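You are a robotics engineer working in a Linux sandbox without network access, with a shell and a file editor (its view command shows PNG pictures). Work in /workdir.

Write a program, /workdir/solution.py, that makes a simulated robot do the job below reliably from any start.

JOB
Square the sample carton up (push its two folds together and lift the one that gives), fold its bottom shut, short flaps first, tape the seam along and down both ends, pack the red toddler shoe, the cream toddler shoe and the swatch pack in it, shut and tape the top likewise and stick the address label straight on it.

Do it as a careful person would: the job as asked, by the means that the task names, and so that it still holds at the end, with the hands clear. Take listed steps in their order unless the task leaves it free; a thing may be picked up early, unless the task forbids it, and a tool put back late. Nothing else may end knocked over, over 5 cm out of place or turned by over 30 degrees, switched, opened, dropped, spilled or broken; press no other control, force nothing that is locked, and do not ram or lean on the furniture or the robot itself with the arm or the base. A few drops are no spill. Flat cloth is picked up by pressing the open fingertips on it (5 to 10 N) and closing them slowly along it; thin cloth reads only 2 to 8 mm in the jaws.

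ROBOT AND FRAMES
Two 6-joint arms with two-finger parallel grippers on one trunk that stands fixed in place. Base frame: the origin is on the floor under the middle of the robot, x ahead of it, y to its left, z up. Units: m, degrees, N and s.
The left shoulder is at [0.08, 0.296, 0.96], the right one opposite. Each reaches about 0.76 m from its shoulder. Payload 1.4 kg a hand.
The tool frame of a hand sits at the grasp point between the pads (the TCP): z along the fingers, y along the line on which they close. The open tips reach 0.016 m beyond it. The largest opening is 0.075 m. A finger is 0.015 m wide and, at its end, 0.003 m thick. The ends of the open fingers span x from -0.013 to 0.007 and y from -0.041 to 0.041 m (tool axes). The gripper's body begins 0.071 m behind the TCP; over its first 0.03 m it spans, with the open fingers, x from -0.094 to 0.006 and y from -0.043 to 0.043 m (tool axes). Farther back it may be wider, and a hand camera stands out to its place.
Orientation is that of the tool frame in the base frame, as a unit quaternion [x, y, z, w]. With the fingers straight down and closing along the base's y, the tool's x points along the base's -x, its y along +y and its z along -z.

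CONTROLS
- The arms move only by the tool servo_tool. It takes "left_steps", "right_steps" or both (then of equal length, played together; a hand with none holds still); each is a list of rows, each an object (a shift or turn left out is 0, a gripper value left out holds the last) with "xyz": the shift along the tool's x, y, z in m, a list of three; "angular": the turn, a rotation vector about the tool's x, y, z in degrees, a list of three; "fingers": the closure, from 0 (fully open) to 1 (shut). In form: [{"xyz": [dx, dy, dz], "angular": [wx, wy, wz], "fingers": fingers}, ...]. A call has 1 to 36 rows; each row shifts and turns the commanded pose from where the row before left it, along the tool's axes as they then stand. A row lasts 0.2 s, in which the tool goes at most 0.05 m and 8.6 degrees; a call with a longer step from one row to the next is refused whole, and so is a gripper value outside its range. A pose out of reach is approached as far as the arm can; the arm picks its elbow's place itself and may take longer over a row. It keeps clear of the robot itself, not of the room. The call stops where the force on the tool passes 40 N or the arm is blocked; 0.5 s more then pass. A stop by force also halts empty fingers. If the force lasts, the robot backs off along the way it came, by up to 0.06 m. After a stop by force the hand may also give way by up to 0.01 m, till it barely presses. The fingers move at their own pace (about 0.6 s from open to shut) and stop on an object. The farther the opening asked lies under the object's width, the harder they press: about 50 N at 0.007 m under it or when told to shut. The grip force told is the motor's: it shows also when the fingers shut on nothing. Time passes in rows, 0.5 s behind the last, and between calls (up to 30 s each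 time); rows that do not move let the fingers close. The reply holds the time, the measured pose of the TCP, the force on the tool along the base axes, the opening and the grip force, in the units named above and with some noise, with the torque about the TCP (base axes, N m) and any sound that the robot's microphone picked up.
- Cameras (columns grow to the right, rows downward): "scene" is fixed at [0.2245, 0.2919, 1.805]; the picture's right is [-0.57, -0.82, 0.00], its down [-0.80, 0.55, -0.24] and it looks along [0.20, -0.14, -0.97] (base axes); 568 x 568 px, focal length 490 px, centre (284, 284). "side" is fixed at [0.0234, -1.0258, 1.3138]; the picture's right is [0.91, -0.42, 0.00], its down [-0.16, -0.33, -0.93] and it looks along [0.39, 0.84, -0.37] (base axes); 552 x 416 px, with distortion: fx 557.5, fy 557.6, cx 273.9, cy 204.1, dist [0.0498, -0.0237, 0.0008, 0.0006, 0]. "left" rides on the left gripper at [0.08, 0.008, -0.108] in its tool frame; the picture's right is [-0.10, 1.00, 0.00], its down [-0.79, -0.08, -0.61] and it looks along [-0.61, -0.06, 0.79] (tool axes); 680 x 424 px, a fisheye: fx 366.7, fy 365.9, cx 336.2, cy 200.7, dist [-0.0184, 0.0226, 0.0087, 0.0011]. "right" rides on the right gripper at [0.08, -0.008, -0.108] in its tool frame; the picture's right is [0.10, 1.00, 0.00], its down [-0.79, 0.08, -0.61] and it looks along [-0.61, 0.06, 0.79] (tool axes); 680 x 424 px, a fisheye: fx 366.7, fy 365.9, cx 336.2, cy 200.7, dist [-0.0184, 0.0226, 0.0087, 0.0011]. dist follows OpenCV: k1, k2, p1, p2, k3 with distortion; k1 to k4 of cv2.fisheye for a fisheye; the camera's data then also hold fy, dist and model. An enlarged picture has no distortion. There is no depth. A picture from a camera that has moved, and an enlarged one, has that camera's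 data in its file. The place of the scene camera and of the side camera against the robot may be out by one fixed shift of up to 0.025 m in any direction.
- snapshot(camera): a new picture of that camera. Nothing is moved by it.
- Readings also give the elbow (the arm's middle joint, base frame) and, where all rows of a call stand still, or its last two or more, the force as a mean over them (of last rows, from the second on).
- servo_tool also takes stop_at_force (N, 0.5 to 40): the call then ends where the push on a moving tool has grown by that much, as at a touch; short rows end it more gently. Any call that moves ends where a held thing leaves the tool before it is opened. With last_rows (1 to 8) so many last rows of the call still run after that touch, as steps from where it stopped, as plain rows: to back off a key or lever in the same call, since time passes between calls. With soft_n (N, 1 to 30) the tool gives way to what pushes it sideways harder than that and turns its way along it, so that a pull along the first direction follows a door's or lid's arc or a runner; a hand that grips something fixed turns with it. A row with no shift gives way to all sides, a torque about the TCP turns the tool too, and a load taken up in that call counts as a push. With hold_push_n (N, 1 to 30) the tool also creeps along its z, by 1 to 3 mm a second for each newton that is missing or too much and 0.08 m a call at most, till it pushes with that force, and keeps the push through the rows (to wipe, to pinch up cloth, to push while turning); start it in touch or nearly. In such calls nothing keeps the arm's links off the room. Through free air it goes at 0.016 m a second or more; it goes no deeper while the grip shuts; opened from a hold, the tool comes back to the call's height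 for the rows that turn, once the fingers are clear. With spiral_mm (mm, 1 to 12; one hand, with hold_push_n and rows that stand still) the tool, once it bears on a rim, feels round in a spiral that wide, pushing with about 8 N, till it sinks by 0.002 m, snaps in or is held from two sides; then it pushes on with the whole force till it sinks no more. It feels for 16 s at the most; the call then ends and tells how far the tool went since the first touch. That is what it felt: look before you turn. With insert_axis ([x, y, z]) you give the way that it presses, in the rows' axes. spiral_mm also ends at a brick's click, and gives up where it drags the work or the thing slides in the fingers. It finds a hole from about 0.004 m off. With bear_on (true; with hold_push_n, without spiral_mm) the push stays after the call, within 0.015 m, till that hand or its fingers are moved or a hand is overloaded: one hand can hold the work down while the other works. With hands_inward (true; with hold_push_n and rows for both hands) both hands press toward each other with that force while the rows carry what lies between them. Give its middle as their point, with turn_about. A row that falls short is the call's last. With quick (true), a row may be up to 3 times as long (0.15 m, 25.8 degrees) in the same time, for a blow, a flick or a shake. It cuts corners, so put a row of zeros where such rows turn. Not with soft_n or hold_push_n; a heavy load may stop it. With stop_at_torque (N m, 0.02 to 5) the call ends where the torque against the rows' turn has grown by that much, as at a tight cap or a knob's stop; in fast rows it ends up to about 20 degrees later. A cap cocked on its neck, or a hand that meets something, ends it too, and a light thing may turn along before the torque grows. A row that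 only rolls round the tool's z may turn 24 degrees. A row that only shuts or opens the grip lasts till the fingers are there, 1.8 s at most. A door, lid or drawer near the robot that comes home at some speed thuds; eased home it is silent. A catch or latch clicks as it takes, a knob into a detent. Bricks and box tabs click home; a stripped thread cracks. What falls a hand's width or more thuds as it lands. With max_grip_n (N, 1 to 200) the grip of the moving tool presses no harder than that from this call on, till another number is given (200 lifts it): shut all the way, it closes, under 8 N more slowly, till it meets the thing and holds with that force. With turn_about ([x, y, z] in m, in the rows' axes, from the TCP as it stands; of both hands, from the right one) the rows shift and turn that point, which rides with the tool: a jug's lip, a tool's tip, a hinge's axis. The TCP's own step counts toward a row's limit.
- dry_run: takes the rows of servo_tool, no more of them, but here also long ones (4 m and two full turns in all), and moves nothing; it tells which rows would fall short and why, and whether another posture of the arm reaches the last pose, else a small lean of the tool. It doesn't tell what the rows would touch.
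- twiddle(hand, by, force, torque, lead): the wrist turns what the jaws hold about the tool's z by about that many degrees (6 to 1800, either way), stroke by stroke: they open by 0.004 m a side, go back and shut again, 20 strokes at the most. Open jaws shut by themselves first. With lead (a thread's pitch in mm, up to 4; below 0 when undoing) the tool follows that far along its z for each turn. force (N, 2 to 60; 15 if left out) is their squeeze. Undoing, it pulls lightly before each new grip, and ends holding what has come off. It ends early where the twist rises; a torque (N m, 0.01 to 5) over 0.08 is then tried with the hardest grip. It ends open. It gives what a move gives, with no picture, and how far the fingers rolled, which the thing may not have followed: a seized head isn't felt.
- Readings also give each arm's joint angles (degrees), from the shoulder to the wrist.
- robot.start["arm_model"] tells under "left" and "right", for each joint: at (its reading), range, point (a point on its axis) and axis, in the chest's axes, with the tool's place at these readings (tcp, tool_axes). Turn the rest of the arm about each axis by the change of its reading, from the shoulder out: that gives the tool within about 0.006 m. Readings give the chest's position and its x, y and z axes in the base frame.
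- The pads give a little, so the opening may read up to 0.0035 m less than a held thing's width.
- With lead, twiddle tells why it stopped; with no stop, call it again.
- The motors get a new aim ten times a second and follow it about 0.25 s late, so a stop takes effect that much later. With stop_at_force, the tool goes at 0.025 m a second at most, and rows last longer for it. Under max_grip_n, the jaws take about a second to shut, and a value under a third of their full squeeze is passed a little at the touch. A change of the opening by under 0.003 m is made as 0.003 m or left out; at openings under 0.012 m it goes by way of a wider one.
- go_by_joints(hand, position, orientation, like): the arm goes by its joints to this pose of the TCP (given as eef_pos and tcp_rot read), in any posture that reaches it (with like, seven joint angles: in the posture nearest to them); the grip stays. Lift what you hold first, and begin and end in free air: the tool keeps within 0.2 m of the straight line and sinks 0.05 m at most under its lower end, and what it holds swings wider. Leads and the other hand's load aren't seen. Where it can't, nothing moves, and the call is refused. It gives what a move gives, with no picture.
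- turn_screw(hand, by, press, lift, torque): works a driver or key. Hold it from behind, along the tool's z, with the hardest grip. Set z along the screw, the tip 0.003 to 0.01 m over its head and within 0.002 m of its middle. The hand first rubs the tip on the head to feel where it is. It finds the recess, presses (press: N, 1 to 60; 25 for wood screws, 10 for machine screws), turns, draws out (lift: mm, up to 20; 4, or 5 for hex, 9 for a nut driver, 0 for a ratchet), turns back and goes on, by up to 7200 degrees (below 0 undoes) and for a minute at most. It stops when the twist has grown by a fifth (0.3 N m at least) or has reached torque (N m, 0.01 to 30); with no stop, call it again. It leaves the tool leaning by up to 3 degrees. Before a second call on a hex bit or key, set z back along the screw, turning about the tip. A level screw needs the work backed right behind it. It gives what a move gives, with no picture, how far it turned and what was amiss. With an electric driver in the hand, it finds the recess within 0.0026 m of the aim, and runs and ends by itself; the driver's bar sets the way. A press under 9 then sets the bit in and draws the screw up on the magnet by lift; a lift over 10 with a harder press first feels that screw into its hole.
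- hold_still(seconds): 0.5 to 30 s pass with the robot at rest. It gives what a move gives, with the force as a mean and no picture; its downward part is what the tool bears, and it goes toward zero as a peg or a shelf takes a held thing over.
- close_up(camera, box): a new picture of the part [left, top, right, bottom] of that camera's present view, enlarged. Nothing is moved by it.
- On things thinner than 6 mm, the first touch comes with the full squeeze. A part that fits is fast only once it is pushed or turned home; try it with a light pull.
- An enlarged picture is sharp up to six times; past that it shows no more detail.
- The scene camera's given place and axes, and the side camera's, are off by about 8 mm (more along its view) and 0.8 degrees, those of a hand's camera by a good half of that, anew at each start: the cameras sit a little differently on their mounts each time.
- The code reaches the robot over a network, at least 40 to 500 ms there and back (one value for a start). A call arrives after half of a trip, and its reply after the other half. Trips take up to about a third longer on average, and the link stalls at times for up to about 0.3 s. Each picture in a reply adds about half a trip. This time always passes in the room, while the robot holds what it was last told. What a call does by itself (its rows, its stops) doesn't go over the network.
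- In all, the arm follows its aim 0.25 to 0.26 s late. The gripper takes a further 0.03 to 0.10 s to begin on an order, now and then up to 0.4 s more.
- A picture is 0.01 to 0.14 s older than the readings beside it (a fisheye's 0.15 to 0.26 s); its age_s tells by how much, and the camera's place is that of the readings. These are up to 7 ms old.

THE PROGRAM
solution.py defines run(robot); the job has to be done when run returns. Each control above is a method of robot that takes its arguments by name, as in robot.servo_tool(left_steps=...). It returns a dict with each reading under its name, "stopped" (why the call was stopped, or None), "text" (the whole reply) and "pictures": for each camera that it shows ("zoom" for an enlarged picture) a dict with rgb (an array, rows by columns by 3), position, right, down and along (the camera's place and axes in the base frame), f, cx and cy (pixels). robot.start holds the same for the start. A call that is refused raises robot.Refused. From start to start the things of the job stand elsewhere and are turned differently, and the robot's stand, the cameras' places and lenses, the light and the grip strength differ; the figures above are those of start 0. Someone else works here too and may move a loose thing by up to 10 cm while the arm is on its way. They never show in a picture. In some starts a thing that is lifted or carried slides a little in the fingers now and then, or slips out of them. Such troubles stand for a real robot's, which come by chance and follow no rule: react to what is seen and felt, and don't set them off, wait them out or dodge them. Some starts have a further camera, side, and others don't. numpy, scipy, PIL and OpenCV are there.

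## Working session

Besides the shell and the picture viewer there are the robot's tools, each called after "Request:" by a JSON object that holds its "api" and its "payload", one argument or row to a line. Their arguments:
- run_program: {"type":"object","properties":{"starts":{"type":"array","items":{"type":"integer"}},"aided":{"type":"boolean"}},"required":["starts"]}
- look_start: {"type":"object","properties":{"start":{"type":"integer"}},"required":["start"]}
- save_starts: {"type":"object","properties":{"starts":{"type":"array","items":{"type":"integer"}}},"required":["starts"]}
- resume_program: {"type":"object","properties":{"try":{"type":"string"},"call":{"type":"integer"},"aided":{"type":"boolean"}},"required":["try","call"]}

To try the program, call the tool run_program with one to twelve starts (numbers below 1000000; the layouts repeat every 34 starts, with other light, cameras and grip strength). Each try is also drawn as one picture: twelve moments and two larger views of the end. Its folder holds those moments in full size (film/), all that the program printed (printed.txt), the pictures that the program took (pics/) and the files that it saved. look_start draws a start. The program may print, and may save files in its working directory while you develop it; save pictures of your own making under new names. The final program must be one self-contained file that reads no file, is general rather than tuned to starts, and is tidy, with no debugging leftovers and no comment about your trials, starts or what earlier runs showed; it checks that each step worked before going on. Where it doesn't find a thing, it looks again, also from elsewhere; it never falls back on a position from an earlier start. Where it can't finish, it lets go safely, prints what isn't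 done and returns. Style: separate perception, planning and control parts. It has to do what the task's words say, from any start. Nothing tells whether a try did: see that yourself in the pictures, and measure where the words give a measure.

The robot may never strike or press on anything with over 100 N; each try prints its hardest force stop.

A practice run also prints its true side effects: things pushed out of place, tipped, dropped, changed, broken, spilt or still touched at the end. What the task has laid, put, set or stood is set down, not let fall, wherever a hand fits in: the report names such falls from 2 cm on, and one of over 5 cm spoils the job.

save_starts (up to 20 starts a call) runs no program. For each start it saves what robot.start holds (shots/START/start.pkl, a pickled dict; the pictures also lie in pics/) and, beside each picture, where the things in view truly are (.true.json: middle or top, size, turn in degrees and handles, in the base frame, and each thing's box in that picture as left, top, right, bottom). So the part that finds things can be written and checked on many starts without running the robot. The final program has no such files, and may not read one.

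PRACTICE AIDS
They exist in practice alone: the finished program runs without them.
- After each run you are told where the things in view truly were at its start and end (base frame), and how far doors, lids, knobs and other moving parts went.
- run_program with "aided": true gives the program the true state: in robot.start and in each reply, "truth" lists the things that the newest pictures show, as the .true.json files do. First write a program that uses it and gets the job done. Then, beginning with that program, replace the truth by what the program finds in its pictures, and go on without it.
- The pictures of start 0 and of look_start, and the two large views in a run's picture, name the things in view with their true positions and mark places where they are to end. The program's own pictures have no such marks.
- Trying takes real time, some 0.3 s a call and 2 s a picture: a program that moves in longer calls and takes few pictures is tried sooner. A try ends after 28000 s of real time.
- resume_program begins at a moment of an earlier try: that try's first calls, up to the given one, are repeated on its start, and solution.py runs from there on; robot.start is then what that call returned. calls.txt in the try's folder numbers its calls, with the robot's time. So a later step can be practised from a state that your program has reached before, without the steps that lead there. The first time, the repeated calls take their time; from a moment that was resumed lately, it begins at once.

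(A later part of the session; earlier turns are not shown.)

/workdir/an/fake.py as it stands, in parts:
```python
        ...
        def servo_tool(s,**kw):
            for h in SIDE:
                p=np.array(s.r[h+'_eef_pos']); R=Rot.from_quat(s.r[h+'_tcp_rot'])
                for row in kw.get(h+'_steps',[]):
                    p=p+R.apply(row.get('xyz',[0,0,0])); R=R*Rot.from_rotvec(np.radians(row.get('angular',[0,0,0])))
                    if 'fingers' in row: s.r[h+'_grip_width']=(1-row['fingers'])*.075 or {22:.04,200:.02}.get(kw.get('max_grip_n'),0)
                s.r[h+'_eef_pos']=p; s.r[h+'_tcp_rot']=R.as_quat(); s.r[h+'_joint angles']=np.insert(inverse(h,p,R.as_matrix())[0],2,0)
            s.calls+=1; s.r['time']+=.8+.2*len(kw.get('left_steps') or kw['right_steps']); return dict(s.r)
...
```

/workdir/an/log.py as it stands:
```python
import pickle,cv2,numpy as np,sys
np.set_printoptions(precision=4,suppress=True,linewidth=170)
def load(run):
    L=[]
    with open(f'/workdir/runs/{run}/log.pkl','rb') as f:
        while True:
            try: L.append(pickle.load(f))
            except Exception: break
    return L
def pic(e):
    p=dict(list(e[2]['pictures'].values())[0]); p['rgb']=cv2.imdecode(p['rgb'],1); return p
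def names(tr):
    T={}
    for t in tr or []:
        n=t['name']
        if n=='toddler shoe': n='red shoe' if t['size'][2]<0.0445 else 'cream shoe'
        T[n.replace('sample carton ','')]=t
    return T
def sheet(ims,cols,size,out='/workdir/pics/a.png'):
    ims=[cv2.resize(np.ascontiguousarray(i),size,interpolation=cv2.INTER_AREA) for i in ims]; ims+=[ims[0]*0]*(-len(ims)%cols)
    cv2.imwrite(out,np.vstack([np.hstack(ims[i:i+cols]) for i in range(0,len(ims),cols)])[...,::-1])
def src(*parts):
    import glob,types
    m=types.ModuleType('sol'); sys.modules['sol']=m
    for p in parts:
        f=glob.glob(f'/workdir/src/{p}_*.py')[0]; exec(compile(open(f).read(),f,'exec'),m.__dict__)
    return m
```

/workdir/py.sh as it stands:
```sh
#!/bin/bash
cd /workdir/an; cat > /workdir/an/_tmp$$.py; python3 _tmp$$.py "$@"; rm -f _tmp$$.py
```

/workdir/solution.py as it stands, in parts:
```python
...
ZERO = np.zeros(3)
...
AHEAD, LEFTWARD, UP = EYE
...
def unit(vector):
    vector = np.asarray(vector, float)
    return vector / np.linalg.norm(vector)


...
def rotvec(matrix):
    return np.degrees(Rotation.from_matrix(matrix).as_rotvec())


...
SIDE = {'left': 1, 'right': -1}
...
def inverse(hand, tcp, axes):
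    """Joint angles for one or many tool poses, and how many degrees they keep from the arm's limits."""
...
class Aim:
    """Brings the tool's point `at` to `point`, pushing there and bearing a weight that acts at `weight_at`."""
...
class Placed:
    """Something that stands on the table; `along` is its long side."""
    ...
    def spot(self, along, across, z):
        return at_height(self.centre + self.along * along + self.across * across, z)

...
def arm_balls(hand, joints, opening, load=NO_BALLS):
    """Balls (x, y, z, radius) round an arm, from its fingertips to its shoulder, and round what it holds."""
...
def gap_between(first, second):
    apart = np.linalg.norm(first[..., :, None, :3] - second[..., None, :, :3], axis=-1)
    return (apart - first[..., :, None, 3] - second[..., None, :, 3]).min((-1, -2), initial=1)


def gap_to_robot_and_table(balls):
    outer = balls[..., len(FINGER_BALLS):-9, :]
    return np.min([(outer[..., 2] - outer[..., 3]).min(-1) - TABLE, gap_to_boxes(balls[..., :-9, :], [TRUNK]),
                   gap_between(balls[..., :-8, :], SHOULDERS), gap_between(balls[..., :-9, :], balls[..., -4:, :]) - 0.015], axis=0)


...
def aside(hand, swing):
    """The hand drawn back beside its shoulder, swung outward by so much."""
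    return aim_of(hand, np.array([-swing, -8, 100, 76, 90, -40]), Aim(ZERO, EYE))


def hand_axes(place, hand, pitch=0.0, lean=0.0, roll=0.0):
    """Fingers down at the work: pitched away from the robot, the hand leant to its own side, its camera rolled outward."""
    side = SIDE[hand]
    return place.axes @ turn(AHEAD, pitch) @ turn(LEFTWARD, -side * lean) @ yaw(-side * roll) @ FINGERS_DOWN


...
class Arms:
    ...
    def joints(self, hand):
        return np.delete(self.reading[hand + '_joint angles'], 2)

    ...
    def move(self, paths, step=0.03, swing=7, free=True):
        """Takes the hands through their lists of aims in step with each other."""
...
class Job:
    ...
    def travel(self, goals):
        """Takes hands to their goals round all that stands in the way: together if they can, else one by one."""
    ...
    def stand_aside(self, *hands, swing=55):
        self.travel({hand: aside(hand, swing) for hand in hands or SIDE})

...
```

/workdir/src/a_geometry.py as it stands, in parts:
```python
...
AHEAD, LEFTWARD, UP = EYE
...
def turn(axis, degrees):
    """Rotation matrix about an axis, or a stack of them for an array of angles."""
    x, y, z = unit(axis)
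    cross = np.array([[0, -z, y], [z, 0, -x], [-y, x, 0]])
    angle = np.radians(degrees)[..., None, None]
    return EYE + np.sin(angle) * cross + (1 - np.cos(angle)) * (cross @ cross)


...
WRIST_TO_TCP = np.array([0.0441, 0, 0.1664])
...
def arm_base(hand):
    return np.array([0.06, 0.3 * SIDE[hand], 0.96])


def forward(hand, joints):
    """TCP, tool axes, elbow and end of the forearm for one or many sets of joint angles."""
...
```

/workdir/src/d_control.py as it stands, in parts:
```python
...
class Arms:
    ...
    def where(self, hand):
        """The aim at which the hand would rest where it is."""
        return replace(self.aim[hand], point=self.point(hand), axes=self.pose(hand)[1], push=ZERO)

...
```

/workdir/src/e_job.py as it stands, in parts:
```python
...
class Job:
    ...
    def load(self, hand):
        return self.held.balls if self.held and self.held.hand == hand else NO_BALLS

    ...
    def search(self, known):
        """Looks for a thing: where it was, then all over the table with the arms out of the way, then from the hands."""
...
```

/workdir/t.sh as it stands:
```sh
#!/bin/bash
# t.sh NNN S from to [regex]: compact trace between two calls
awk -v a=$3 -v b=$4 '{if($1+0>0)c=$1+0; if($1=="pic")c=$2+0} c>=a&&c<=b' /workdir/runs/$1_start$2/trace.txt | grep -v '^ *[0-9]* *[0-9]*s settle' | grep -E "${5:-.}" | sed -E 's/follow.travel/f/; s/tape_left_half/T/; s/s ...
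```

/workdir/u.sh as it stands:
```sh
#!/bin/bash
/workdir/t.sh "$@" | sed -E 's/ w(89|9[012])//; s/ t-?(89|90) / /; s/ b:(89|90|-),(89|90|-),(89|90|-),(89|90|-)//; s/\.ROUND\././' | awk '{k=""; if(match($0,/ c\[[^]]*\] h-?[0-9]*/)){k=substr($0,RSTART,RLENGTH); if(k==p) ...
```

```bash
cd /workdir && cat > dev/x_armmap.py <<'E'
def run(robot):
    import pickle
    rg=np.random.default_rng(int(abs(robot.start['left_eef_pos'][0])*1e4)); out=[]
    P={h:(np.array(robot.start[h+'_eef_pos']),Rotation.from_quat(robot.start[h+'_tcp_rot']).as_matrix()) for h in SIDE}
    op=0.075 if rg.random()<2 else 0
    def B(h,p,R): 
        q,s=inverse(h,p,R); return arm_balls(h,q,op),s
    while len(out)<420:
        if len(out)==210 and op:
            op=0; robot.servo_tool(left_steps=[{'fingers':1}]*6,right_steps=[{'fingers':1}]*6)
        pl=Placed(np.array([rg.uniform(.3,.5),rg.uniform(-.2,.2),0]),rg.uniform(-130,-50)); z=rg.uniform(.85,1.05)
        Q={h:(pl.spot(-SIDE[h]*rg.uniform(.04,.2),rg.uniform(-.08,.08),z+rg.uniform(-.08,.12)),hand_axes(pl,h,rg.uniform(-20,70),rg.uniform(-15,55),rg.choice([0,45,90,90]))) for h in SIDE}
        b={h:B(h,*Q[h]) for h in SIDE}
        if min(v[1] for v in b.values())<8 or min(gap_to_robot_and_table(v[0]) for v in b.values())<.03: continue
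        if not .06<gap_between(b['left'][0],b['right'][0])<.08: continue
        D=np.linalg.norm(b['left'][0][:,None,:3]-b['right'][0][None,:,:3],axis=-1)-b['left'][0][:,None,3]-b['right'][0][None,:,3]
        i,j=np.unravel_index(D.argmin(),D.shape); d=unit(b['right'][0][j,:3]-b['left'][0][i,:3])
        path={h:[(P[h][0]+LEFTWARD*SIDE[h]*.1+AHEAD*.05,P[h][1]),(Q[h][0]+LEFTWARD*SIDE[h]*.06,Q[h][1])]+[(Q[h][0]+d*SIDE[h]*.0015*k,Q[h][1]) for k in range(34)] for h in SIDE}
        if min(B(h,*path[h][k])[1] for h in SIDE for k in (1,-1))<4: continue
        rows={}
        for h in SIDE:
            p0,R0=P[h]; rows[h+'_steps']=[]
            for p,R in path[h]:
                rows[h+'_steps'].append({'xyz':(R0.T@(p-p0)).tolist(),'angular':rotvec(R0.T@R).tolist()}); p0,R0=p,R
        try: t=robot.dry_run(**rows)['text']
        except robot.Refused as e: t='REF '+str(e)
        out.append((op,path,t))
        if len(out)<3: print(t[:300])
        pickle.dump(out,open('map.pkl','wb'))
E
cat src/[a-e]_*.py dev/x_armmap.py > solution.py
```

```text
(no output)
```

Request:
{"api": "run_program", "payload": {
  "starts": [0],
  "aided": true
}}

```text
start 0: the program ran to its end; ended at 108 s after 421 calls; force stops 0; side effects: none; picture: runs/052_start0/film.png
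truly, at the start (base frame, m): toddler shoe middle [0.398, 0.37, 0.762], turned 8.0 degrees; sample carton inside top [0.455, 0.069, 0.828], turned -84.0 degrees; toddler shoe middle [0.404, 0.509, 0.763], turned 98.0 degrees; swatch pack middle [0.49, 0.474, 0.752], turned -108.0 degrees; address label middle [0.504, -0.318, 0.815], turned -84.0 degrees; sample carton back bottom flap middle [0.423, -0.105, 0.752], turned to 0.0 degrees (shut 90.0, open 0.0); sample carton front bottom flap middle [0.406, 0.064, 0.742], turned to 0.0 degrees (shut 90.0, open 0.0); sample carton right bottom flap middle [0.43, -0.14, 0.745], turned to -0.0 degrees (shut 90.0, open 0.0); sample carton left bottom flap middle [0.406, 0.099, 0.749], turned to 0.0 degrees (shut 90.0, open 0.0); sample carton back wall middle [0.516, -0.096, 0.752], turned to 178.0 degrees (shut 90.0, open 0.0); red tape gun middle [0.494, 0.263, 0.769], turned 16.0 degrees; sample carton left wall middle [0.495, 0.108, 0.749], turned to 2.0 degrees (shut 90.0, open 0.0); sample carton back top flap middle [0.61, -0.086, 0.752], turned to 0.0 degrees (shut 90.0, open 0.0); sample carton left top flap middle [0.585, 0.117, 0.749], turned to 0.0 degrees (shut 90.0, open 0.0); sample carton front top flap middle [0.592, 0.083, 0.742], turned to 0.0 degrees (shut 90.0, open 0.0); label feeder middle [0.53, -0.316, 0.777], turned -84.0 degrees
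truly, at the end (base frame, m): toddler shoe middle [0.398, 0.37, 0.762], turned 8.0 degrees; sample carton inside top [0.455, 0.069, 0.828], turned -84.0 degrees; toddler shoe middle [0.404, 0.509, 0.763], turned 98.0 degrees; swatch pack middle [0.49, 0.474, 0.752], turned -108.0 degrees; address label middle [0.504, -0.318, 0.815], turned -84.0 degrees; sample carton back bottom flap middle [0.423, -0.105, 0.752], turned to 0.0 degrees (shut 90.0, open 0.0); sample carton front bottom flap middle [0.406, 0.064, 0.742], turned to 0.0 degrees (shut 90.0, open 0.0); sample carton right bottom flap middle [0.43, -0.14, 0.745], turned to -0.0 degrees (shut 90.0, open 0.0); sample carton left bottom flap middle [0.406, 0.099, 0.749], turned to 0.0 degrees (shut 90.0, open 0.0); sample carton back wall middle [0.516, -0.096, 0.752], turned to 178.0 degrees (shut 90.0, open 0.0); red tape gun middle [0.494, 0.263, 0.769], turned 16.0 degrees; sample carton left wall middle [0.495, 0.108, 0.749], turned to 2.0 degrees (shut 90.0, open 0.0); sample carton back top flap middle [0.61, -0.086, 0.752], turned to 0.0 degrees (shut 90.0, open 0.0); sample carton left top flap middle [0.585, 0.117, 0.749], turned to 0.0 degrees (shut 90.0, open 0.0); sample carton front top flap middle [0.592, 0.083, 0.742], turned to 0.0 degrees (shut 90.0, open 0.0); label feeder middle [0.53, -0.316, 0.777], turned -84.0 degrees
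truly, parts that move: sample carton back bottom flap turns from 90 (shut) to 0 (open) degrees: 0 at the start, 0 to 0 on the way, 0 at the end; sample carton front bottom flap turns from 90 (shut) to 0 (open) degrees: 0 at the start, 0 to 0 on the way, 0 at the end; sample carton right bottom flap turns from 90 (shut) to 0 (open) degrees: -0 at the start, -0 to -0 on the way, -0 at the end; sample carton left bottom flap turns from 90 (shut) to 0 (open) degrees: 0 at the start, 0 to 0 on the way, 0 at the end; sample carton back wall turns from 90 (shut) to 0 (open) degrees: 178 at the start, 178 to 178 on the way, 178 at the end; sample carton left wall turns from 90 (shut) to 0 (open) degrees: 2 at the start, 2 to 2 on the way, 2 at the end; sample carton back top flap turns from 90 (shut) to 0 (open) degrees: 0 at the start, 0 to 0 on the way, 0 at the end; sample carton left top flap turns from 90 (shut) to 0 (open) degrees: 0 at the start, 0 to 0 on the way, 0 at the end
every row is in reach
every row is in reach
```

```bash
cd /workdir && cat > an/am.py <<'E'
from pl import *
import re,collections
D=pickle.load(open('/workdir/runs/052_start0/map.pkl','rb'))
rec=[];C=collections.Counter()
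for op,path,t in D:
    m=re.search(r'row (\d+): ([^;]*)',t)
    C[m[2][:40] if m else t[:30]]+=1
    if m and 'other arm' in m[2] and int(m[1])>3: k=int(m[1])-1; hit=True
    elif t.startswith('every'): k=35; hit=False
    else: continue
    q={h:inverse(h,*path[h][k])[0] for h in SIDE}; rec.append((op,q,hit))
if __name__=='__main__':
  print(C); G=collections.defaultdict(list)
  cls=lambda i:'tip' if i<2 else 'fing' if i<10 else 'palm' if i<16 else 'wr' if i<18 else 'cam' if i<20 else 'fore' if i<24 else 'elb'
  for op,q,hit in rec:
    b={h:arm_balls(h,q[h],op) for h in SIDE}
    d=np.linalg.norm(b['left'][:,None,:3]-b['right'][None,:,:3],axis=-1)-b['left'][:,None,3]-b['right'][None,:,3]
    i,j=np.unravel_index(d.argmin(),d.shape); G[(hit,*sorted((cls(i),cls(j))))].append(round(d.min()*1000))
  for k in sorted(G): print(k,len(G[k]),np.percentile(G[k],(0,25,50,75,100)))
E
cd an && python3 am.py
```

```text
Counter({'every row is in reach': 415, 'the arm would meet the other arm': 4, "the arm would meet the robot's body": 1})
(False, 'cam', 'elb') 1 [2. 2. 2. 2. 2.]
(False, 'cam', 'palm') 7 [-36.  -30.5 -25.  -23.  -21. ]
(False, 'elb', 'fore') 1 [-5. -5. -5. -5. -5.]
(False, 'fing', 'fing') 33 [-20. -16. -11.  -6.   1.]
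(False, 'fing', 'fore') 9 [-34. -26. -20. -15. -14.]
(False, 'fing', 'palm') 114 [-25. -22. -20. -15.   0.]
(False, 'fing', 'tip') 17 [-11.  -9.  -5.  -2.   3.]
(False, 'fing', 'wr') 5 [-37. -34. -30. -28. -27.]
(False, 'fore', 'fore') 4 [-31.   -24.25 -18.   -13.   -10.  ]
(False, 'fore', 'palm') 20 [-37.  -25.  -20.5 -14.   -6. ]
(False, 'fore', 'wr') 3 [-33.  -30.  -27.  -20.5 -14. ]
(False, 'palm', 'palm') 128 [-32.   -29.   -27.   -22.75 -14.  ]
(False, 'palm', 'tip') 24 [-21.   -19.25 -15.5   -9.75  -3.  ]
(False, 'palm', 'wr') 40 [-38.   -34.25 -28.5  -24.   -17.  ]
(False, 'tip', 'wr') 7 [-37.  -30.5 -28.  -26.  -24. ]
(False, 'wr', 'wr') 2 [-39.   -34.75 -30.5  -26.25 -22.  ]
```

```bash
cd /workdir && cat > dev/x_armmap.py <<'E'
def run(robot):
    import pickle
    rg=np.random.default_rng(1); out=[]; job=Job(robot); arms=job.arms; job.stand_aside(swing=40)
    def B(h,p,R): 
        q,s=inverse(h,p,R); return arm_balls(h,q,op),s
    def rnd(h,y):
        pl=Placed(np.array([rg.uniform(.22,.55),rg.uniform(*y),rg.uniform(.85,1.25 if h=='left' else 1.1)]),rg.uniform(-130,-50))
        return pl.centre,hand_axes(pl,h,rg.uniform(-20,80),rg.uniform(-15,60),rg.choice([0,45,90,90]))
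    for n in range(24):
        op=.075*(n%2)
        while True:
            Q=rnd('right',(-.25,.1)); b,s=B('right',*Q)
            if s>8 and gap_to_robot_and_table(b)>.05 and Q[0][2]>.9: break
        job.travel({'right':Aim(Q[0],Q[1],op,at=ZERO),'left':replace(aside('left',40),opening=op)})
        qr=arms.joints('right'); br=arm_balls('right',qr,op)
        for m in range(22):
            while True:
                Q=rnd('left',(-.3,.3)); b,s=B('left',*Q)
                if s<8 or gap_to_robot_and_table(b)<.03 or not .06<gap_between(b,br)<.07: continue
                D=np.linalg.norm(b[:,None,:3]-br[None,:,:3],axis=-1)-b[:,None,3]-br[None,:,3]
                i,j=np.unravel_index(D.argmin(),D.shape); d=unit(br[j,:3]-b[i,:3])
                path=[(Q[0]+LEFTWARD*.08-d*.03,Q[1])]+[(Q[0]+d*.003*k,Q[1]) for k in range(35)]
                if min(B('left',*path[k])[1] for k in (0,-1))>4: break
            p0,R0=arms.command['left']; rows=[]
            for p,R in path:
                rows.append({'xyz':(R0.T@(p-p0)).tolist(),'angular':rotvec(R0.T@R).tolist()}); p0,R0=p,R
            try: t=robot.dry_run(left_steps=rows)['text']
            except robot.Refused as e: t='REF '+str(e)
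            out.append((op,qr,path,t))
    pickle.dump(out,open('map.pkl','wb'))
E
cat src/[a-e]_*.py dev/x_armmap.py > solution.py
sed -i "s/052_/053_/; s/for op,path,t in D/for op,qr,path,t in D/; s/q={h:inverse(h,\*path\[h\]\[k\])\[0\] for h in SIDE}/q={'left':inverse('left',*path[k])[0],'right':qr}/; s/int(m\[1\])>3/int(m[1])>2/" an/am.py
```

```text
(no output)
```

Request:
{"api": "run_program", "payload": {
  "starts": [0],
  "aided": true
}}

```text
start 0: the program ran to its end; ended at 213 s after 553 calls; force stops 0; side effects: none; picture: runs/053_start0/film.png
truly, at the start (base frame, m): toddler shoe middle [0.398, 0.37, 0.762], turned 8.0 degrees; sample carton inside top [0.455, 0.069, 0.828], turned -84.0 degrees; toddler shoe middle [0.404, 0.509, 0.763], turned 98.0 degrees; swatch pack middle [0.49, 0.474, 0.752], turned -108.0 degrees; address label middle [0.504, -0.318, 0.815], turned -84.0 degrees; sample carton back bottom flap middle [0.423, -0.105, 0.752], turned to 0.0 degrees (shut 90.0, open 0.0); sample carton front bottom flap middle [0.406, 0.064, 0.742], turned to 0.0 degrees (shut 90.0, open 0.0); sample carton right bottom flap middle [0.43, -0.14, 0.745], turned to -0.0 degrees (shut 90.0, open 0.0); sample carton left bottom flap middle [0.406, 0.099, 0.749], turned to 0.0 degrees (shut 90.0, open 0.0); sample carton back wall middle [0.516, -0.096, 0.752], turned to 178.0 degrees (shut 90.0, open 0.0); red tape gun middle [0.494, 0.263, 0.769], turned 16.0 degrees; sample carton left wall middle [0.495, 0.108, 0.749], turned to 2.0 degrees (shut 90.0, open 0.0); sample carton back top flap middle [0.61, -0.086, 0.752], turned to 0.0 degrees (shut 90.0, open 0.0); sample carton left top flap middle [0.585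, 0.117, 0.749], turned to 0.0 degrees (shut 90.0, open 0.0); sample carton front top flap middle [0.592, 0.083, 0.742], turned to 0.0 degrees (shut 90.0, open 0.0); label feeder middle [0.53, -0.316, 0.777], turned -84.0 degrees
truly, at the end (base frame, m): toddler shoe middle [0.398, 0.37, 0.762], turned 8.0 degrees; sample carton inside top [0.455, 0.069, 0.828], turned -84.0 degrees; toddler shoe middle [0.404, 0.509, 0.763], turned 98.0 degrees; swatch pack middle [0.49, 0.474, 0.752], turned -108.0 degrees; address label middle [0.504, -0.318, 0.815], turned -84.0 degrees; sample carton back wall middle [0.516, -0.096, 0.752], turned to 178.0 degrees (shut 90.0, open 0.0); sample carton back top flap middle [0.61, -0.086, 0.752], turned to 0.0 degrees (shut 90.0, open 0.0); sample carton left wall middle [0.495, 0.108, 0.749], turned to 2.0 degrees (shut 90.0, open 0.0); sample carton back bottom flap middle [0.423, -0.105, 0.752], turned to 0.0 degrees (shut 90.0, open 0.0); sample carton front top flap middle [0.592, 0.083, 0.742], turned to 0.0 degrees (shut 90.0, open 0.0); sample carton left top flap middle [0.585, 0.117, 0.749], turned to 0.0 degrees (shut 90.0, open 0.0); sample carton front bottom flap middle [0.406, 0.064, 0.742], turned to 0.0 degrees (shut 90.0, open 0.0); sample carton left bottom flap middle [0.406, 0.099, 0.749], turned to 0.0 degrees (shut 90.0, open 0.0); sample carton right bottom flap middle [0.43, -0.14, 0.745], turned to -0.0 degrees (shut 90.0, open 0.0); red tape gun middle [0.494, 0.263, 0.769], turned 16.0 degrees; label feeder middle [0.53, -0.316, 0.777], turned -84.0 degrees
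truly, parts that move: sample carton back bottom flap turns from 90 (shut) to 0 (open) degrees: 0 at the start, 0 to 0 on the way, 0 at the end; sample carton front bottom flap turns from 90 (shut) to 0 (open) degrees: 0 at the start, 0 to 0 on the way, 0 at the end; sample carton right bottom flap turns from 90 (shut) to 0 (open) degrees: -0 at the start, -0 to -0 on the way, -0 at the end; sample carton left bottom flap turns from 90 (shut) to 0 (open) degrees: 0 at the start, 0 to 0 on the way, 0 at the end; sample carton back wall turns from 90 (shut) to 0 (open) degrees: 178 at the start, 178 to 178 on the way, 178 at the end; sample carton left wall turns from 90 (shut) to 0 (open) degrees: 2 at the start, 2 to 2 on the way, 2 at the end; sample carton back top flap turns from 90 (shut) to 0 (open) degrees: 0 at the start, 0 to 0 on the way, 0 at the end; sample carton left top flap turns from 90 (shut) to 0 (open) degrees: 0 at the start, 0 to 0 on the way, 0 at the end
```

```bash
cd /workdir/an && python3 am.py
```

```text
Counter({'the arm would meet the other arm': 323, 'every row is in reach': 192, "the arm would meet the robot's body": 8, 'joint 4 at its end (1 is at the shoulder': 5})
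(False, 'cam', 'fing') 11 [-33.  -33.  -26.  -22.5 -19. ]
(False, 'cam', 'palm') 6 [-40.  -39.  -37.5 -34.5 -13. ]
(False, 'cam', 'tip') 7 [-25.  -21.  -19.  -18.5 -16. ]
(False, 'fing', 'fing') 30 [-12.    -5.    -2.5    1.75   8.  ]
(False, 'fing', 'palm') 69 [-20. -12.  -9.  -4.   7.]
(False, 'fing', 'tip') 6 [-6.  -2.5  0.   2.5 10. ]
(False, 'fore', 'fore') 5 [ 1.  1.  8.  9. 17.]
(False, 'fore', 'palm') 2 [-5. -3. -1.  1.  3.]
(False, 'palm', 'palm') 33 [-31. -28. -26. -24.   1.]
(False, 'palm', 'tip') 22 [-10.   -7.5  -5.   -2.    4. ]
(False, 'tip', 'tip') 1 [-2. -2. -2. -2. -2.]
(True, 'cam', 'fing') 6 [-26.  -19.   -8.5  -2.5  29. ]
(True, 'cam', 'fore') 1 [30. 30. 30. 30. 30.]
(True, 'cam', 'palm') 2 [-6.   -2.75  0.5   3.75  7.  ]
(True, 'cam', 'tip') 4 [-28.   -26.5  -22.   -14.25  -3.  ]
(True, 'cam', 'wr') 3 [-9.  -1.   7.  17.5 28. ]
(True, 'elb', 'fing') 4 [ 7.  28.  35.  40.5 57. ]
(True, 'elb', 'fore') 2 [21.   28.75 36.5  44.25 52.  ]
(True, 'elb', 'palm') 10 [ 1.  12.  14.5 41.  57. ]
(True, 'elb', 'tip') 2 [ 0.    4.75  9.5  14.25 19.  ]
(True, 'elb', 'wr') 2 [39. 43. 47. 51. 55.]
(True, 'fing', 'fing') 6 [-19.   -8.   -5.   -0.5   1. ]
(True, 'fing', 'fore') 29 [-7.  3. 10. 20. 54.]
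(True, 'fing', 'palm') 34 [-25.  -17.5 -11.   -4.5  47. ]
(True, 'fing', 'tip') 3 [-15.  -11.5  -8.   -2.    4. ]
(True, 'fing', 'wr') 11 [-5.   2.   5.   8.5 51. ]
(True, 'fore', 'fore') 6 [-23.    6.5  27.5  39.5  45. ]
(True, 'fore', 'palm') 35 [-25.   7.  15.  26.  54.]
(True, 'fore', 'tip') 28 [-20.    1.    5.5  10.   48. ]
(True, 'fore', 'wr') 11 [-8.  38.  43.  54.5 62. ]
(True, 'palm', 'palm') 38 [-32.   -18.5   -7.    10.25  54.  ]
(True, 'palm', 'tip') 28 [-20.  -13.5   0.5  24.   58. ]
(True, 'palm', 'wr') 37 [-21.  -3.   9.  32.  54.]
(True, 'tip', 'wr') 14 [-15.    -5.    14.5   35.25  62.  ]
(True, 'wr', 'wr') 3 [27.  40.5 54.  54.  54. ]
```

```bash
cd /workdir && ./py.sh <<'E'
from am import *
from scipy.optimize import least_squares
def pts(h,q):
    tcp,R,e,f=forward(h,q); w=tcp-R@WRIST_TO_TCP; s=arm_base(h)
    P=[s+(e-s)*k for k in (.5,)]+[e+(f-e)*k for k in (0,.25,.5,.75,1)]+[(f+w)/2,w]+[w+R[:,2]*z for z in (.04,.08)]+[w+(tcp-w)*k for k in (.5,.75,1)]
    return np.array(P)
names='up e f25 f50 f75 f fw w z4 z8 t50 t75 tcp'.split()
X=np.array([np.linalg.norm(pts('left',q['left'])[:,None]-pts('right',q['right'])[None],axis=-1) for op,q,hit in rec]); H=np.array([r[2] for r in rec])
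print('min over all (rows: left/moving, cols: right)'); print('     ',' '.join('%4s'%n for n in names))
for i,n in enumerate(names): print('%5s'%n,' '.join('%4d'%(np.sort(X[:,i,j])[0]*1000) for j in range(len(names))))
print('count within 4mm of min')
for i,n in enumerate(names): print('%5s'%n,' '.join('%4d'%((X[:,i,j]<X[:,i,j].min()+.004).sum()) for j in range(len(names))))
E
```

```text
min over all (rows: left/moving, cols: right)
        up    e  f25  f50  f75    f   fw    w   z4   z8  t50  t75  tcp
   up  431  406  370  337  284  236  216  199  205  217  209  226  246
    e  320  273  238  216  201  143  144  151  160  160  171  178  192
  f25  263  231  198  182  159   99  112  122  129  123  140  146  163
  f50  209  200  172  165  133   83  108  115  105   98  120  113  120
  f75  162  159  156  124  121   84  104  117  106   92  113  103  101
    f  121  130  109   67   70   93  109  108   95   92  113  101   76
   fw  115  152  118   78   77   87  111  103  105   94  101   97   59
    w  121  136  129  102   98   73   98   87   98   84   88   80   64
   z4  118  123  122   92   93   88   96   89   88   73   87   71   38
   z8  100  109  113   85   77   83   83   69   74   63   63   57   20
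  t50  118  130  128  104   96   86   94   72   77   61   71   62   29
  t75  119   98  107   79   87   78   70   75   60   43   46   34   10
  tcp  121   72   72   47   49   52   55   50   43   17   20   17    6
count within 4mm of min
   up    1    1    1    4    4    7    7    7    4    2    2    2    2
    e    1    1    1    1    1    2    4    6    2    1    1    2    2
  f25    1    1    1    1    1    1    2    1    1    1    2    2    2
  f50    1    2    1    1    1    1    2    2    2    1    2    1    1
  f75    1    1    1    1    1    1    1    1    4    1    1    1    2
    f    1    1    1    1    1    1    1    2    1    1    6    3    1
   fw    1    2    1    1    1    1    3    1    2    5    1    1    1
    w    1    1    2    1    2    1    1    1    1    2    1    1    1
   z4    2    1    3    2    1    1    2    3    5    1    3    2    1
   z8    1    1    2    2    1    1    1    1    4    6    1    3    1
  t50    2    2    1    2    2    1    3    1    2    4    3    4    2
  t75    1    1    3    1    3    5    1    3    1    2    2    3    1
  tcp    1    2    1    1    1    2    2    4    2    2    2    1    1
```

```bash
cd /workdir && ./py.sh <<'E'
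from am import *
from scipy.optimize import least_squares
def B(h,q,op):
    b=arm_balls(h,q,op); tcp,R,e,f=forward(h,q); w=tcp-R@WRIST_TO_TCP
    d=unit(w-f); sw=turn(UP,-SIDE[h]*q[0])[:,1]; n=np.cross(sw,d)
    fd=unit(f-e); fn=np.cross(sw,fd)
    return np.vstack([b,[[*(w+f)/2,.03],[*w+n*.05,.03],[*w-n*.05,.0],[*e+fn*.05+fd*.05,.03],[*e+fn*.03+fd*.15,.02]]])
cl=np.array([0]*2+[1]*8+[2]*6+[3,4,5,5]+[6,7,7,8,8,9]+[10]*4+[11,12,13,14,15]); names='tip fing palm wr1 wr2 cam fend f86 f42 elb up wl w+ w- e+ f+'.split()
G=[];H=[]
for op,q,hit in rec:
    b={h:B(h,q[h],op) for h in SIDE}
    G.append(np.linalg.norm(b['left'][:,None,:3]-b['right'][None,:,:3],axis=-1)-b['left'][:,None,3]-b['right'][None,:,3]); H.append(hit)
G=np.array(G);H=np.array(H)
def gap(x): return (G-x[cl][:,None]-x[cl][None]).min((1,2))
def res(x):
    g=gap(x); return np.r_[np.where(H,g+.0015,g.clip(None,0)),x*.01]
for x0 in (0,.01):
    r=least_squares(res,np.full(16,x0),loss='soft_l1',f_scale=.005); g=gap(r.x)
    print(dict(zip(names,(r.x*1000).round().tolist()))); print(np.percentile(g[H],(0,5,25,50,75,95,100))*1000,np.percentile(g[~H],(0,5,25))*1000)
E
```

```text
{'tip': -2.0, 'fing': -1.0, 'palm': -13.0, 'wr1': 5.0, 'wr2': -2.0, 'cam': -26.0, 'fend': 12.0, 'f86': 0.0, 'f42': 12.0, 'elb': 36.0, 'up': 12.0, 'wl': 0.0, 'w+': -34.0, 'w-': 43.0, 'e+': -60.0, 'f+': -13.0}
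[-35.2122 -14.388   -5.5849   0.2008   7.1104  18.0248  43.0286] [-23.6986  -6.6998  -3.1587]
{'tip': -3.0, 'fing': -1.0, 'palm': -13.0, 'wr1': 5.0, 'wr2': -3.0, 'cam': -26.0, 'fend': 12.0, 'f86': 0.0, 'f42': 17.0, 'elb': 34.0, 'up': 12.0, 'wl': -0.0, 'w+': -35.0, 'w-': 44.0, 'e+': -7.0, 'f+': -6.0}
[-35.0634 -14.1769  -5.0955   0.1643   7.3913  18.5625  38.4826] [-28.4869  -6.8537  -3.0721]
```

```bash
cd /workdir && ./py.sh <<'E'
from am import *
from scipy.optimize import least_squares
def F(h,q,op):
    tcp,R,e,f=forward(h,q); w=tcp-R@WRIST_TO_TCP; s=arm_base(h)
    d=unit(w-f); sw=turn(UP,-SIDE[h]*q[0])[:,1]; n=np.cross(sw,d); fd=unit(f-e); fn=np.cross(sw,fd); ud=unit(s-e); un=np.cross(sw,ud)
    return dict(w=(w,d,n),f=(f,fd,fn),e=(e,fd,fn),u=(e,ud,un),t=(tcp,R[:,2],R[:,0])),arm_balls(h,q,op)[:16]
init=[('w',0,-.05,.04),('w',0,0,.03),('w',-.04,-.03,.03),('f',0,0,.05),('f',-.05,0,.045),('f',-.1,0,.045),('e',.1,0,.05),('e',.05,0,.055),('e',0,0,.07),('u',.06,0,.055),('u',.12,0,.055),('t',-.13,-.044,.038),('t',-.17,-.044,.038)]
FR={h:[F(h,q[h],op) for op,q,hit in rec] for h in SIDE}; H=np.array([r[2] for r in rec])
A={h:np.array([[fr[0][k[0]] for k in init] for fr in FR[h]]) for h in SIDE}; HB={h:np.array([fr[1] for fr in FR[h]]) for h in SIDE}
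for h in SIDE: HB[h][:,10:,3]-=.012
x0=np.array([k[1:] for k in init]).ravel()
def balls(h,x):
    x=x.reshape(-1,3); c=A[h][:,:,0]+A[h][:,:,1]*x[:,:1]+A[h][:,:,2]*x[:,1:2]
    return np.concatenate([np.concatenate([c,np.broadcast_to(x[:,2:],c.shape[:2]+(1,))],-1),HB[h]],1)
def gap(x): return gap_between(balls('left',x),balls('right',x))
def res(x):
    g=gap(x); return np.r_[np.where(H,g+.0015,g.clip(None,0)),(x-x0)*.15]
r=least_squares(res,x0,loss='soft_l1',f_scale=.004); g=gap(r.x)
for k,v in zip(init,r.x.reshape(-1,3)): print(k[0],(v*1000).round())
print(np.percentile(g[H],(0,5,25,50,75,95,100))*1000,np.percentile(g[~H],(0,5,25))*1000)
E
python3 - <<'E'
import cv2
a=cv2.imread('/workdir/start0/pics/000_side.png'); print(a.shape)
import glob; print(glob.glob('/workdir/runs/051_start71/film/*')[:30])
E
```

```text
w [ -1. -54.  42.]
w [-0.  0. 30.]
w [-40. -30.  30.]
f [-5. -1. 54.]
f [-54.  -9.  42.]
f [-83. -19.  39.]
e [ 97. -18.  44.]
e [ 46. -27.  76.]
e [ 47. -29.  81.]
u [51. -0. 52.]
u [137.  -2.  55.]
t [-133.  -38.   38.]
t [-182.  -48.   35.]
[-27.9758 -12.5775  -5.7524  -0.7843   5.5677  14.838   86.205 ] [-24.1269  -7.7868  -3.789 ]
(416, 552, 3)
['/workdir/runs/051_start71/film/10_1366s.png', '/workdir/runs/051_start71/film/07_753s.png', '/workdir/runs/051_start71/film/06_541s.png', '/workdir/runs/051_start71/film/03_130s.png', '/workdir/runs/051_start71/film/11_1530s.png', '/workdir/runs/051_start71/film/08_939s.png', '/workdir/runs/051_start71/film/09_1102s.png', '/workdir/runs/051_start71/film/02_85s.png', '/workdir/runs/051_start71/film/00_0s.png', '/workdir/runs/051_start71/film/05_340s.png', '/workdir/runs/051_start71/film/01_31s.png', '/workdir/runs/051_start71/film/04_235s.png']
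```

```bash
cd /workdir && python3 - <<'E'
import cv2,numpy as np
ims=[cv2.imread('/workdir/runs/051_start71/film/'+n) for n in ('05_340s.png','08_939s.png')]; print(ims[0].shape)
cv2.imwrite('pics/a.png',np.hstack(ims))
E
./u.sh 051 71 340 362
```

```text
(400, 640, 3)
 pic 340 
341 f.aside l[-2 -3 -2] r[-2 1 -1] 
 pic 342 
 SEE red shoe NONE 
 pic 343 
 SEE red shoe NONE 
 pic 344 
 SEE red shoe NONE 
 pic 345 
346 f.come l[8 0 3] c[403 -126 792] h-87 
 pic 349  left
 SEE red shoe [352 109] -159.9 err [-11 -131] 30.1 BAD
 PLAN strain 0.98
350 f.aside r[1 -3 1] c[404 -126 792] h-87 
351 f.come l[1 0 1] 
352 come.take l[-1 -1 -1] 
353 take.GRASP l[-7 9 -8] c[404 -126 792] h-88 
356 grip left 0.000 -> 0.0248 ('red tape gun', True, 'in tool', '[-27 14 42]', 'at', '[422 140 769]', 26.0, 0)
358 grip left 0.075 -> 0.0747 ('red tape gun', True, 'in tool', '[-28 14 42]', 'at', '[422 140 769]', 26.0, 0)
!! Trying again: the fingers missed the red shoe.
359 draw_back.let_go l[8 -12 13] r[0 -2 1] 
360 f.aside l[1 1 -20] r[-1 1 -2] c[403 -126 791] h-88 
 pic 361 
 SEE carton 0.1s [409 -122] -88.4 err [6 4] -0.4 
362 f.aside l[2 -2 -20] r[1 0 -1] 
```

View /workdir/pics/a.png

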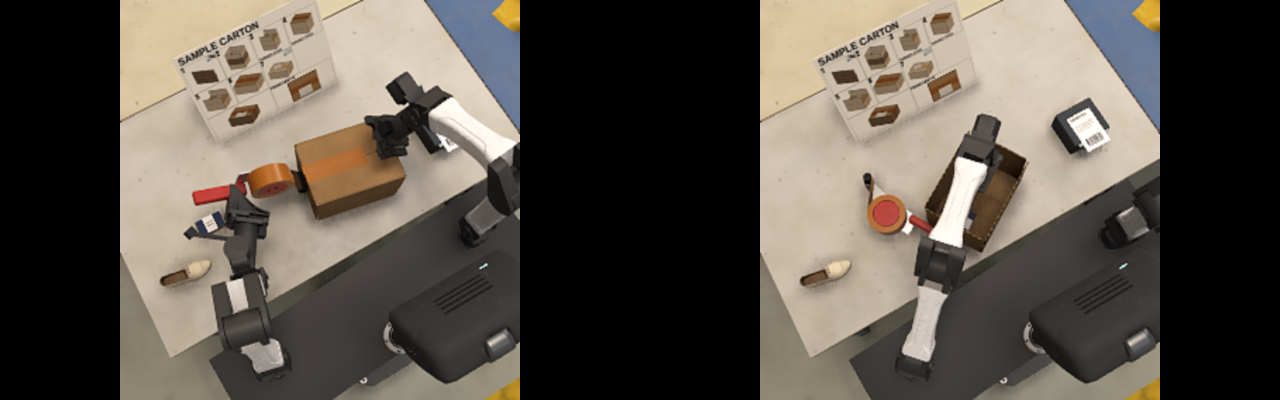

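```bash
cd /workdir && cat > dev/x_short.py <<'E'
def run(robot):
    job=Job(robot); arms=job.arms
    D=hand_axes(Placed(ZERO,-90),'left')
    job.travel({'left':Aim(np.array([.3,.33,.86]),D),'right':Aim(np.array([.3,-.42,.86]),D)})
    arms.move({'left':[Aim(np.array([.3,.33,.742]),D)],'right':[Aim(np.array([.3,-.42,.742]),D)]},.01)
    def go(l,r):
        R=robot.servo_tool(left_steps=[{'xyz':(D.T@v).tolist()} for v in np.array(l,float)],right_steps=[{'xyz':(D.T@v).tolist()} for v in np.array(r,float)])
        print(R['left_eef_pos'],R['right_eef_pos'],[t for t in R['text'].splitlines() if 'reach' in t or 'stop' in t])
    go([[0,0,-.005]]*6,[[0,0,-.005]]*6)
    go([[-.01,0,0]]*20,[[0,0,.001]]*20)
    go([[0.005,0,.02]]*5,[[0,0,.02]]*5)
E
cat src/[a-e]_*.py dev/x_short.py > solution.py
```

```text
(no output)
```

Request:
{"api": "run_program", "payload": {
  "starts": [0],
  "aided": true
}}

```text
start 0: the program ran to its end; ended at 13 s after 5 calls; force stops 0; side effects: none; picture: runs/054_start0/film.png
truly, at the start (base frame, m): toddler shoe middle [0.398, 0.37, 0.762], turned 8.0 degrees; sample carton inside top [0.455, 0.069, 0.828], turned -84.0 degrees; toddler shoe middle [0.404, 0.509, 0.763], turned 98.0 degrees; swatch pack middle [0.49, 0.474, 0.752], turned -108.0 degrees; address label middle [0.504, -0.318, 0.815], turned -84.0 degrees; sample carton back bottom flap middle [0.423, -0.105, 0.752], turned to 0.0 degrees (shut 90.0, open 0.0); sample carton front bottom flap middle [0.406, 0.064, 0.742], turned to 0.0 degrees (shut 90.0, open 0.0); sample carton right bottom flap middle [0.43, -0.14, 0.745], turned to -0.0 degrees (shut 90.0, open 0.0); sample carton left bottom flap middle [0.406, 0.099, 0.749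], turned to 0.0 degrees (shut 90.0, open 0.0); sample carton back wall middle [0.516, -0.096, 0.752], turned to 178.0 degrees (shut 90.0, open 0.0); red tape gun middle [0.494, 0.263, 0.769], turned 16.0 degrees; sample carton left wall middle [0.495, 0.108, 0.749], turned to 2.0 degrees (shut 90.0, open 0.0); sample carton back top flap middle [0.61, -0.086, 0.752], turned to 0.0 degrees (shut 90.0, open 0.0); sample carton left top flap middle [0.585, 0.117, 0.749], turned to 0.0 degrees (shut 90.0, open 0.0); sample carton front top flap middle [0.592, 0.083, 0.742], turned to 0.0 degrees (shut 90.0, open 0.0); label feeder middle [0.53, -0.316, 0.777], turned -84.0 degrees
truly, at the end (base frame, m): toddler shoe middle [0.398, 0.37, 0.762], turned 8.0 degrees; sample carton inside top [0.455, 0.069, 0.828], turned -84.0 degrees; toddler shoe middle [0.404, 0.509, 0.763], turned 98.0 degrees; swatch pack middle [0.49, 0.474, 0.752], turned -108.0 degrees; address label middle [0.504, -0.318, 0.815], turned -84.0 degrees; red tape gun middle [0.494, 0.263, 0.769], turned 16.0 degrees; label feeder middle [0.53, -0.316, 0.777], turned -84.0 degrees; sample carton left bottom flap middle [0.406, 0.099, 0.749], turned to 0.0 degrees (shut 90.0, open 0.0); sample carton front bottom flap middle [0.406, 0.064, 0.742], turned to 0.0 degrees (shut 90.0, open 0.0); sample carton left wall middle [0.495, 0.108, 0.749], turned to 2.0 degrees (shut 90.0, open 0.0); sample carton right bottom flap middle [0.43, -0.14, 0.745], turned to -0.0 degrees (shut 90.0, open 0.0); sample carton back bottom flap middle [0.423, -0.105, 0.752], turned to 0.0 degrees (shut 90.0, open 0.0); cream jar middle [0.448, -0.721, 0.763], turned -84.0 degrees; sample carton right wall middle [0.52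, -0.131, 0.745], turned to 2.0 degrees (shut 90.0, open 0.0); sample carton left top flap middle [0.585, 0.117, 0.749], turned to 0.0 degrees (shut 90.0, open 0.0); sample carton back wall middle [0.516, -0.096, 0.752], turned to 178.0 degrees (shut 90.0, open 0.0)
truly, parts that move: sample carton back bottom flap turns from 90 (shut) to 0 (open) degrees: 0 at the start, 0 to 0 on the way, 0 at the end; sample carton front bottom flap turns from 90 (shut) to 0 (open) degrees: 0 at the start, 0 to 0 on the way, 0 at the end; sample carton right bottom flap turns from 90 (shut) to 0 (open) degrees: -0 at the start, -0 to -0 on the way, -0 at the end; sample carton left bottom flap turns from 90 (shut) to 0 (open) degrees: 0 at the start, 0 to 0 on the way, 0 at the end; sample carton back wall turns from 90 (shut) to 0 (open) degrees: 178 at the start, 178 to 178 on the way, 178 at the end; sample carton left wall turns from 90 (shut) to 0 (open) degrees: 2 at the start, 2 to 2 on the way, 2 at the end; sample carton back top flap turns from 90 (shut) to 0 (open) degrees: 0 at the start, 0 to 0 on the way, 0 at the end; sample carton left top flap turns from 90 (shut) to 0 (open) degrees: 0 at the start, 0 to 0 on the way, 0 at the end
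[0.3005, 0.3341, 0.7553] [0.2987, -0.4184, 0.7306] []
[0.2933, 0.3332, 0.7521] [0.2991, -0.4189, 0.7306] ["left hand out of reach, approached as far as the arm can: row 4 (row 4: the arm would meet the robot's body; short by 0.009 m and 0.0 degrees)"]
[0.2941, 0.3332, 0.8206] [0.2964, -0.4171, 0.8213] []
```

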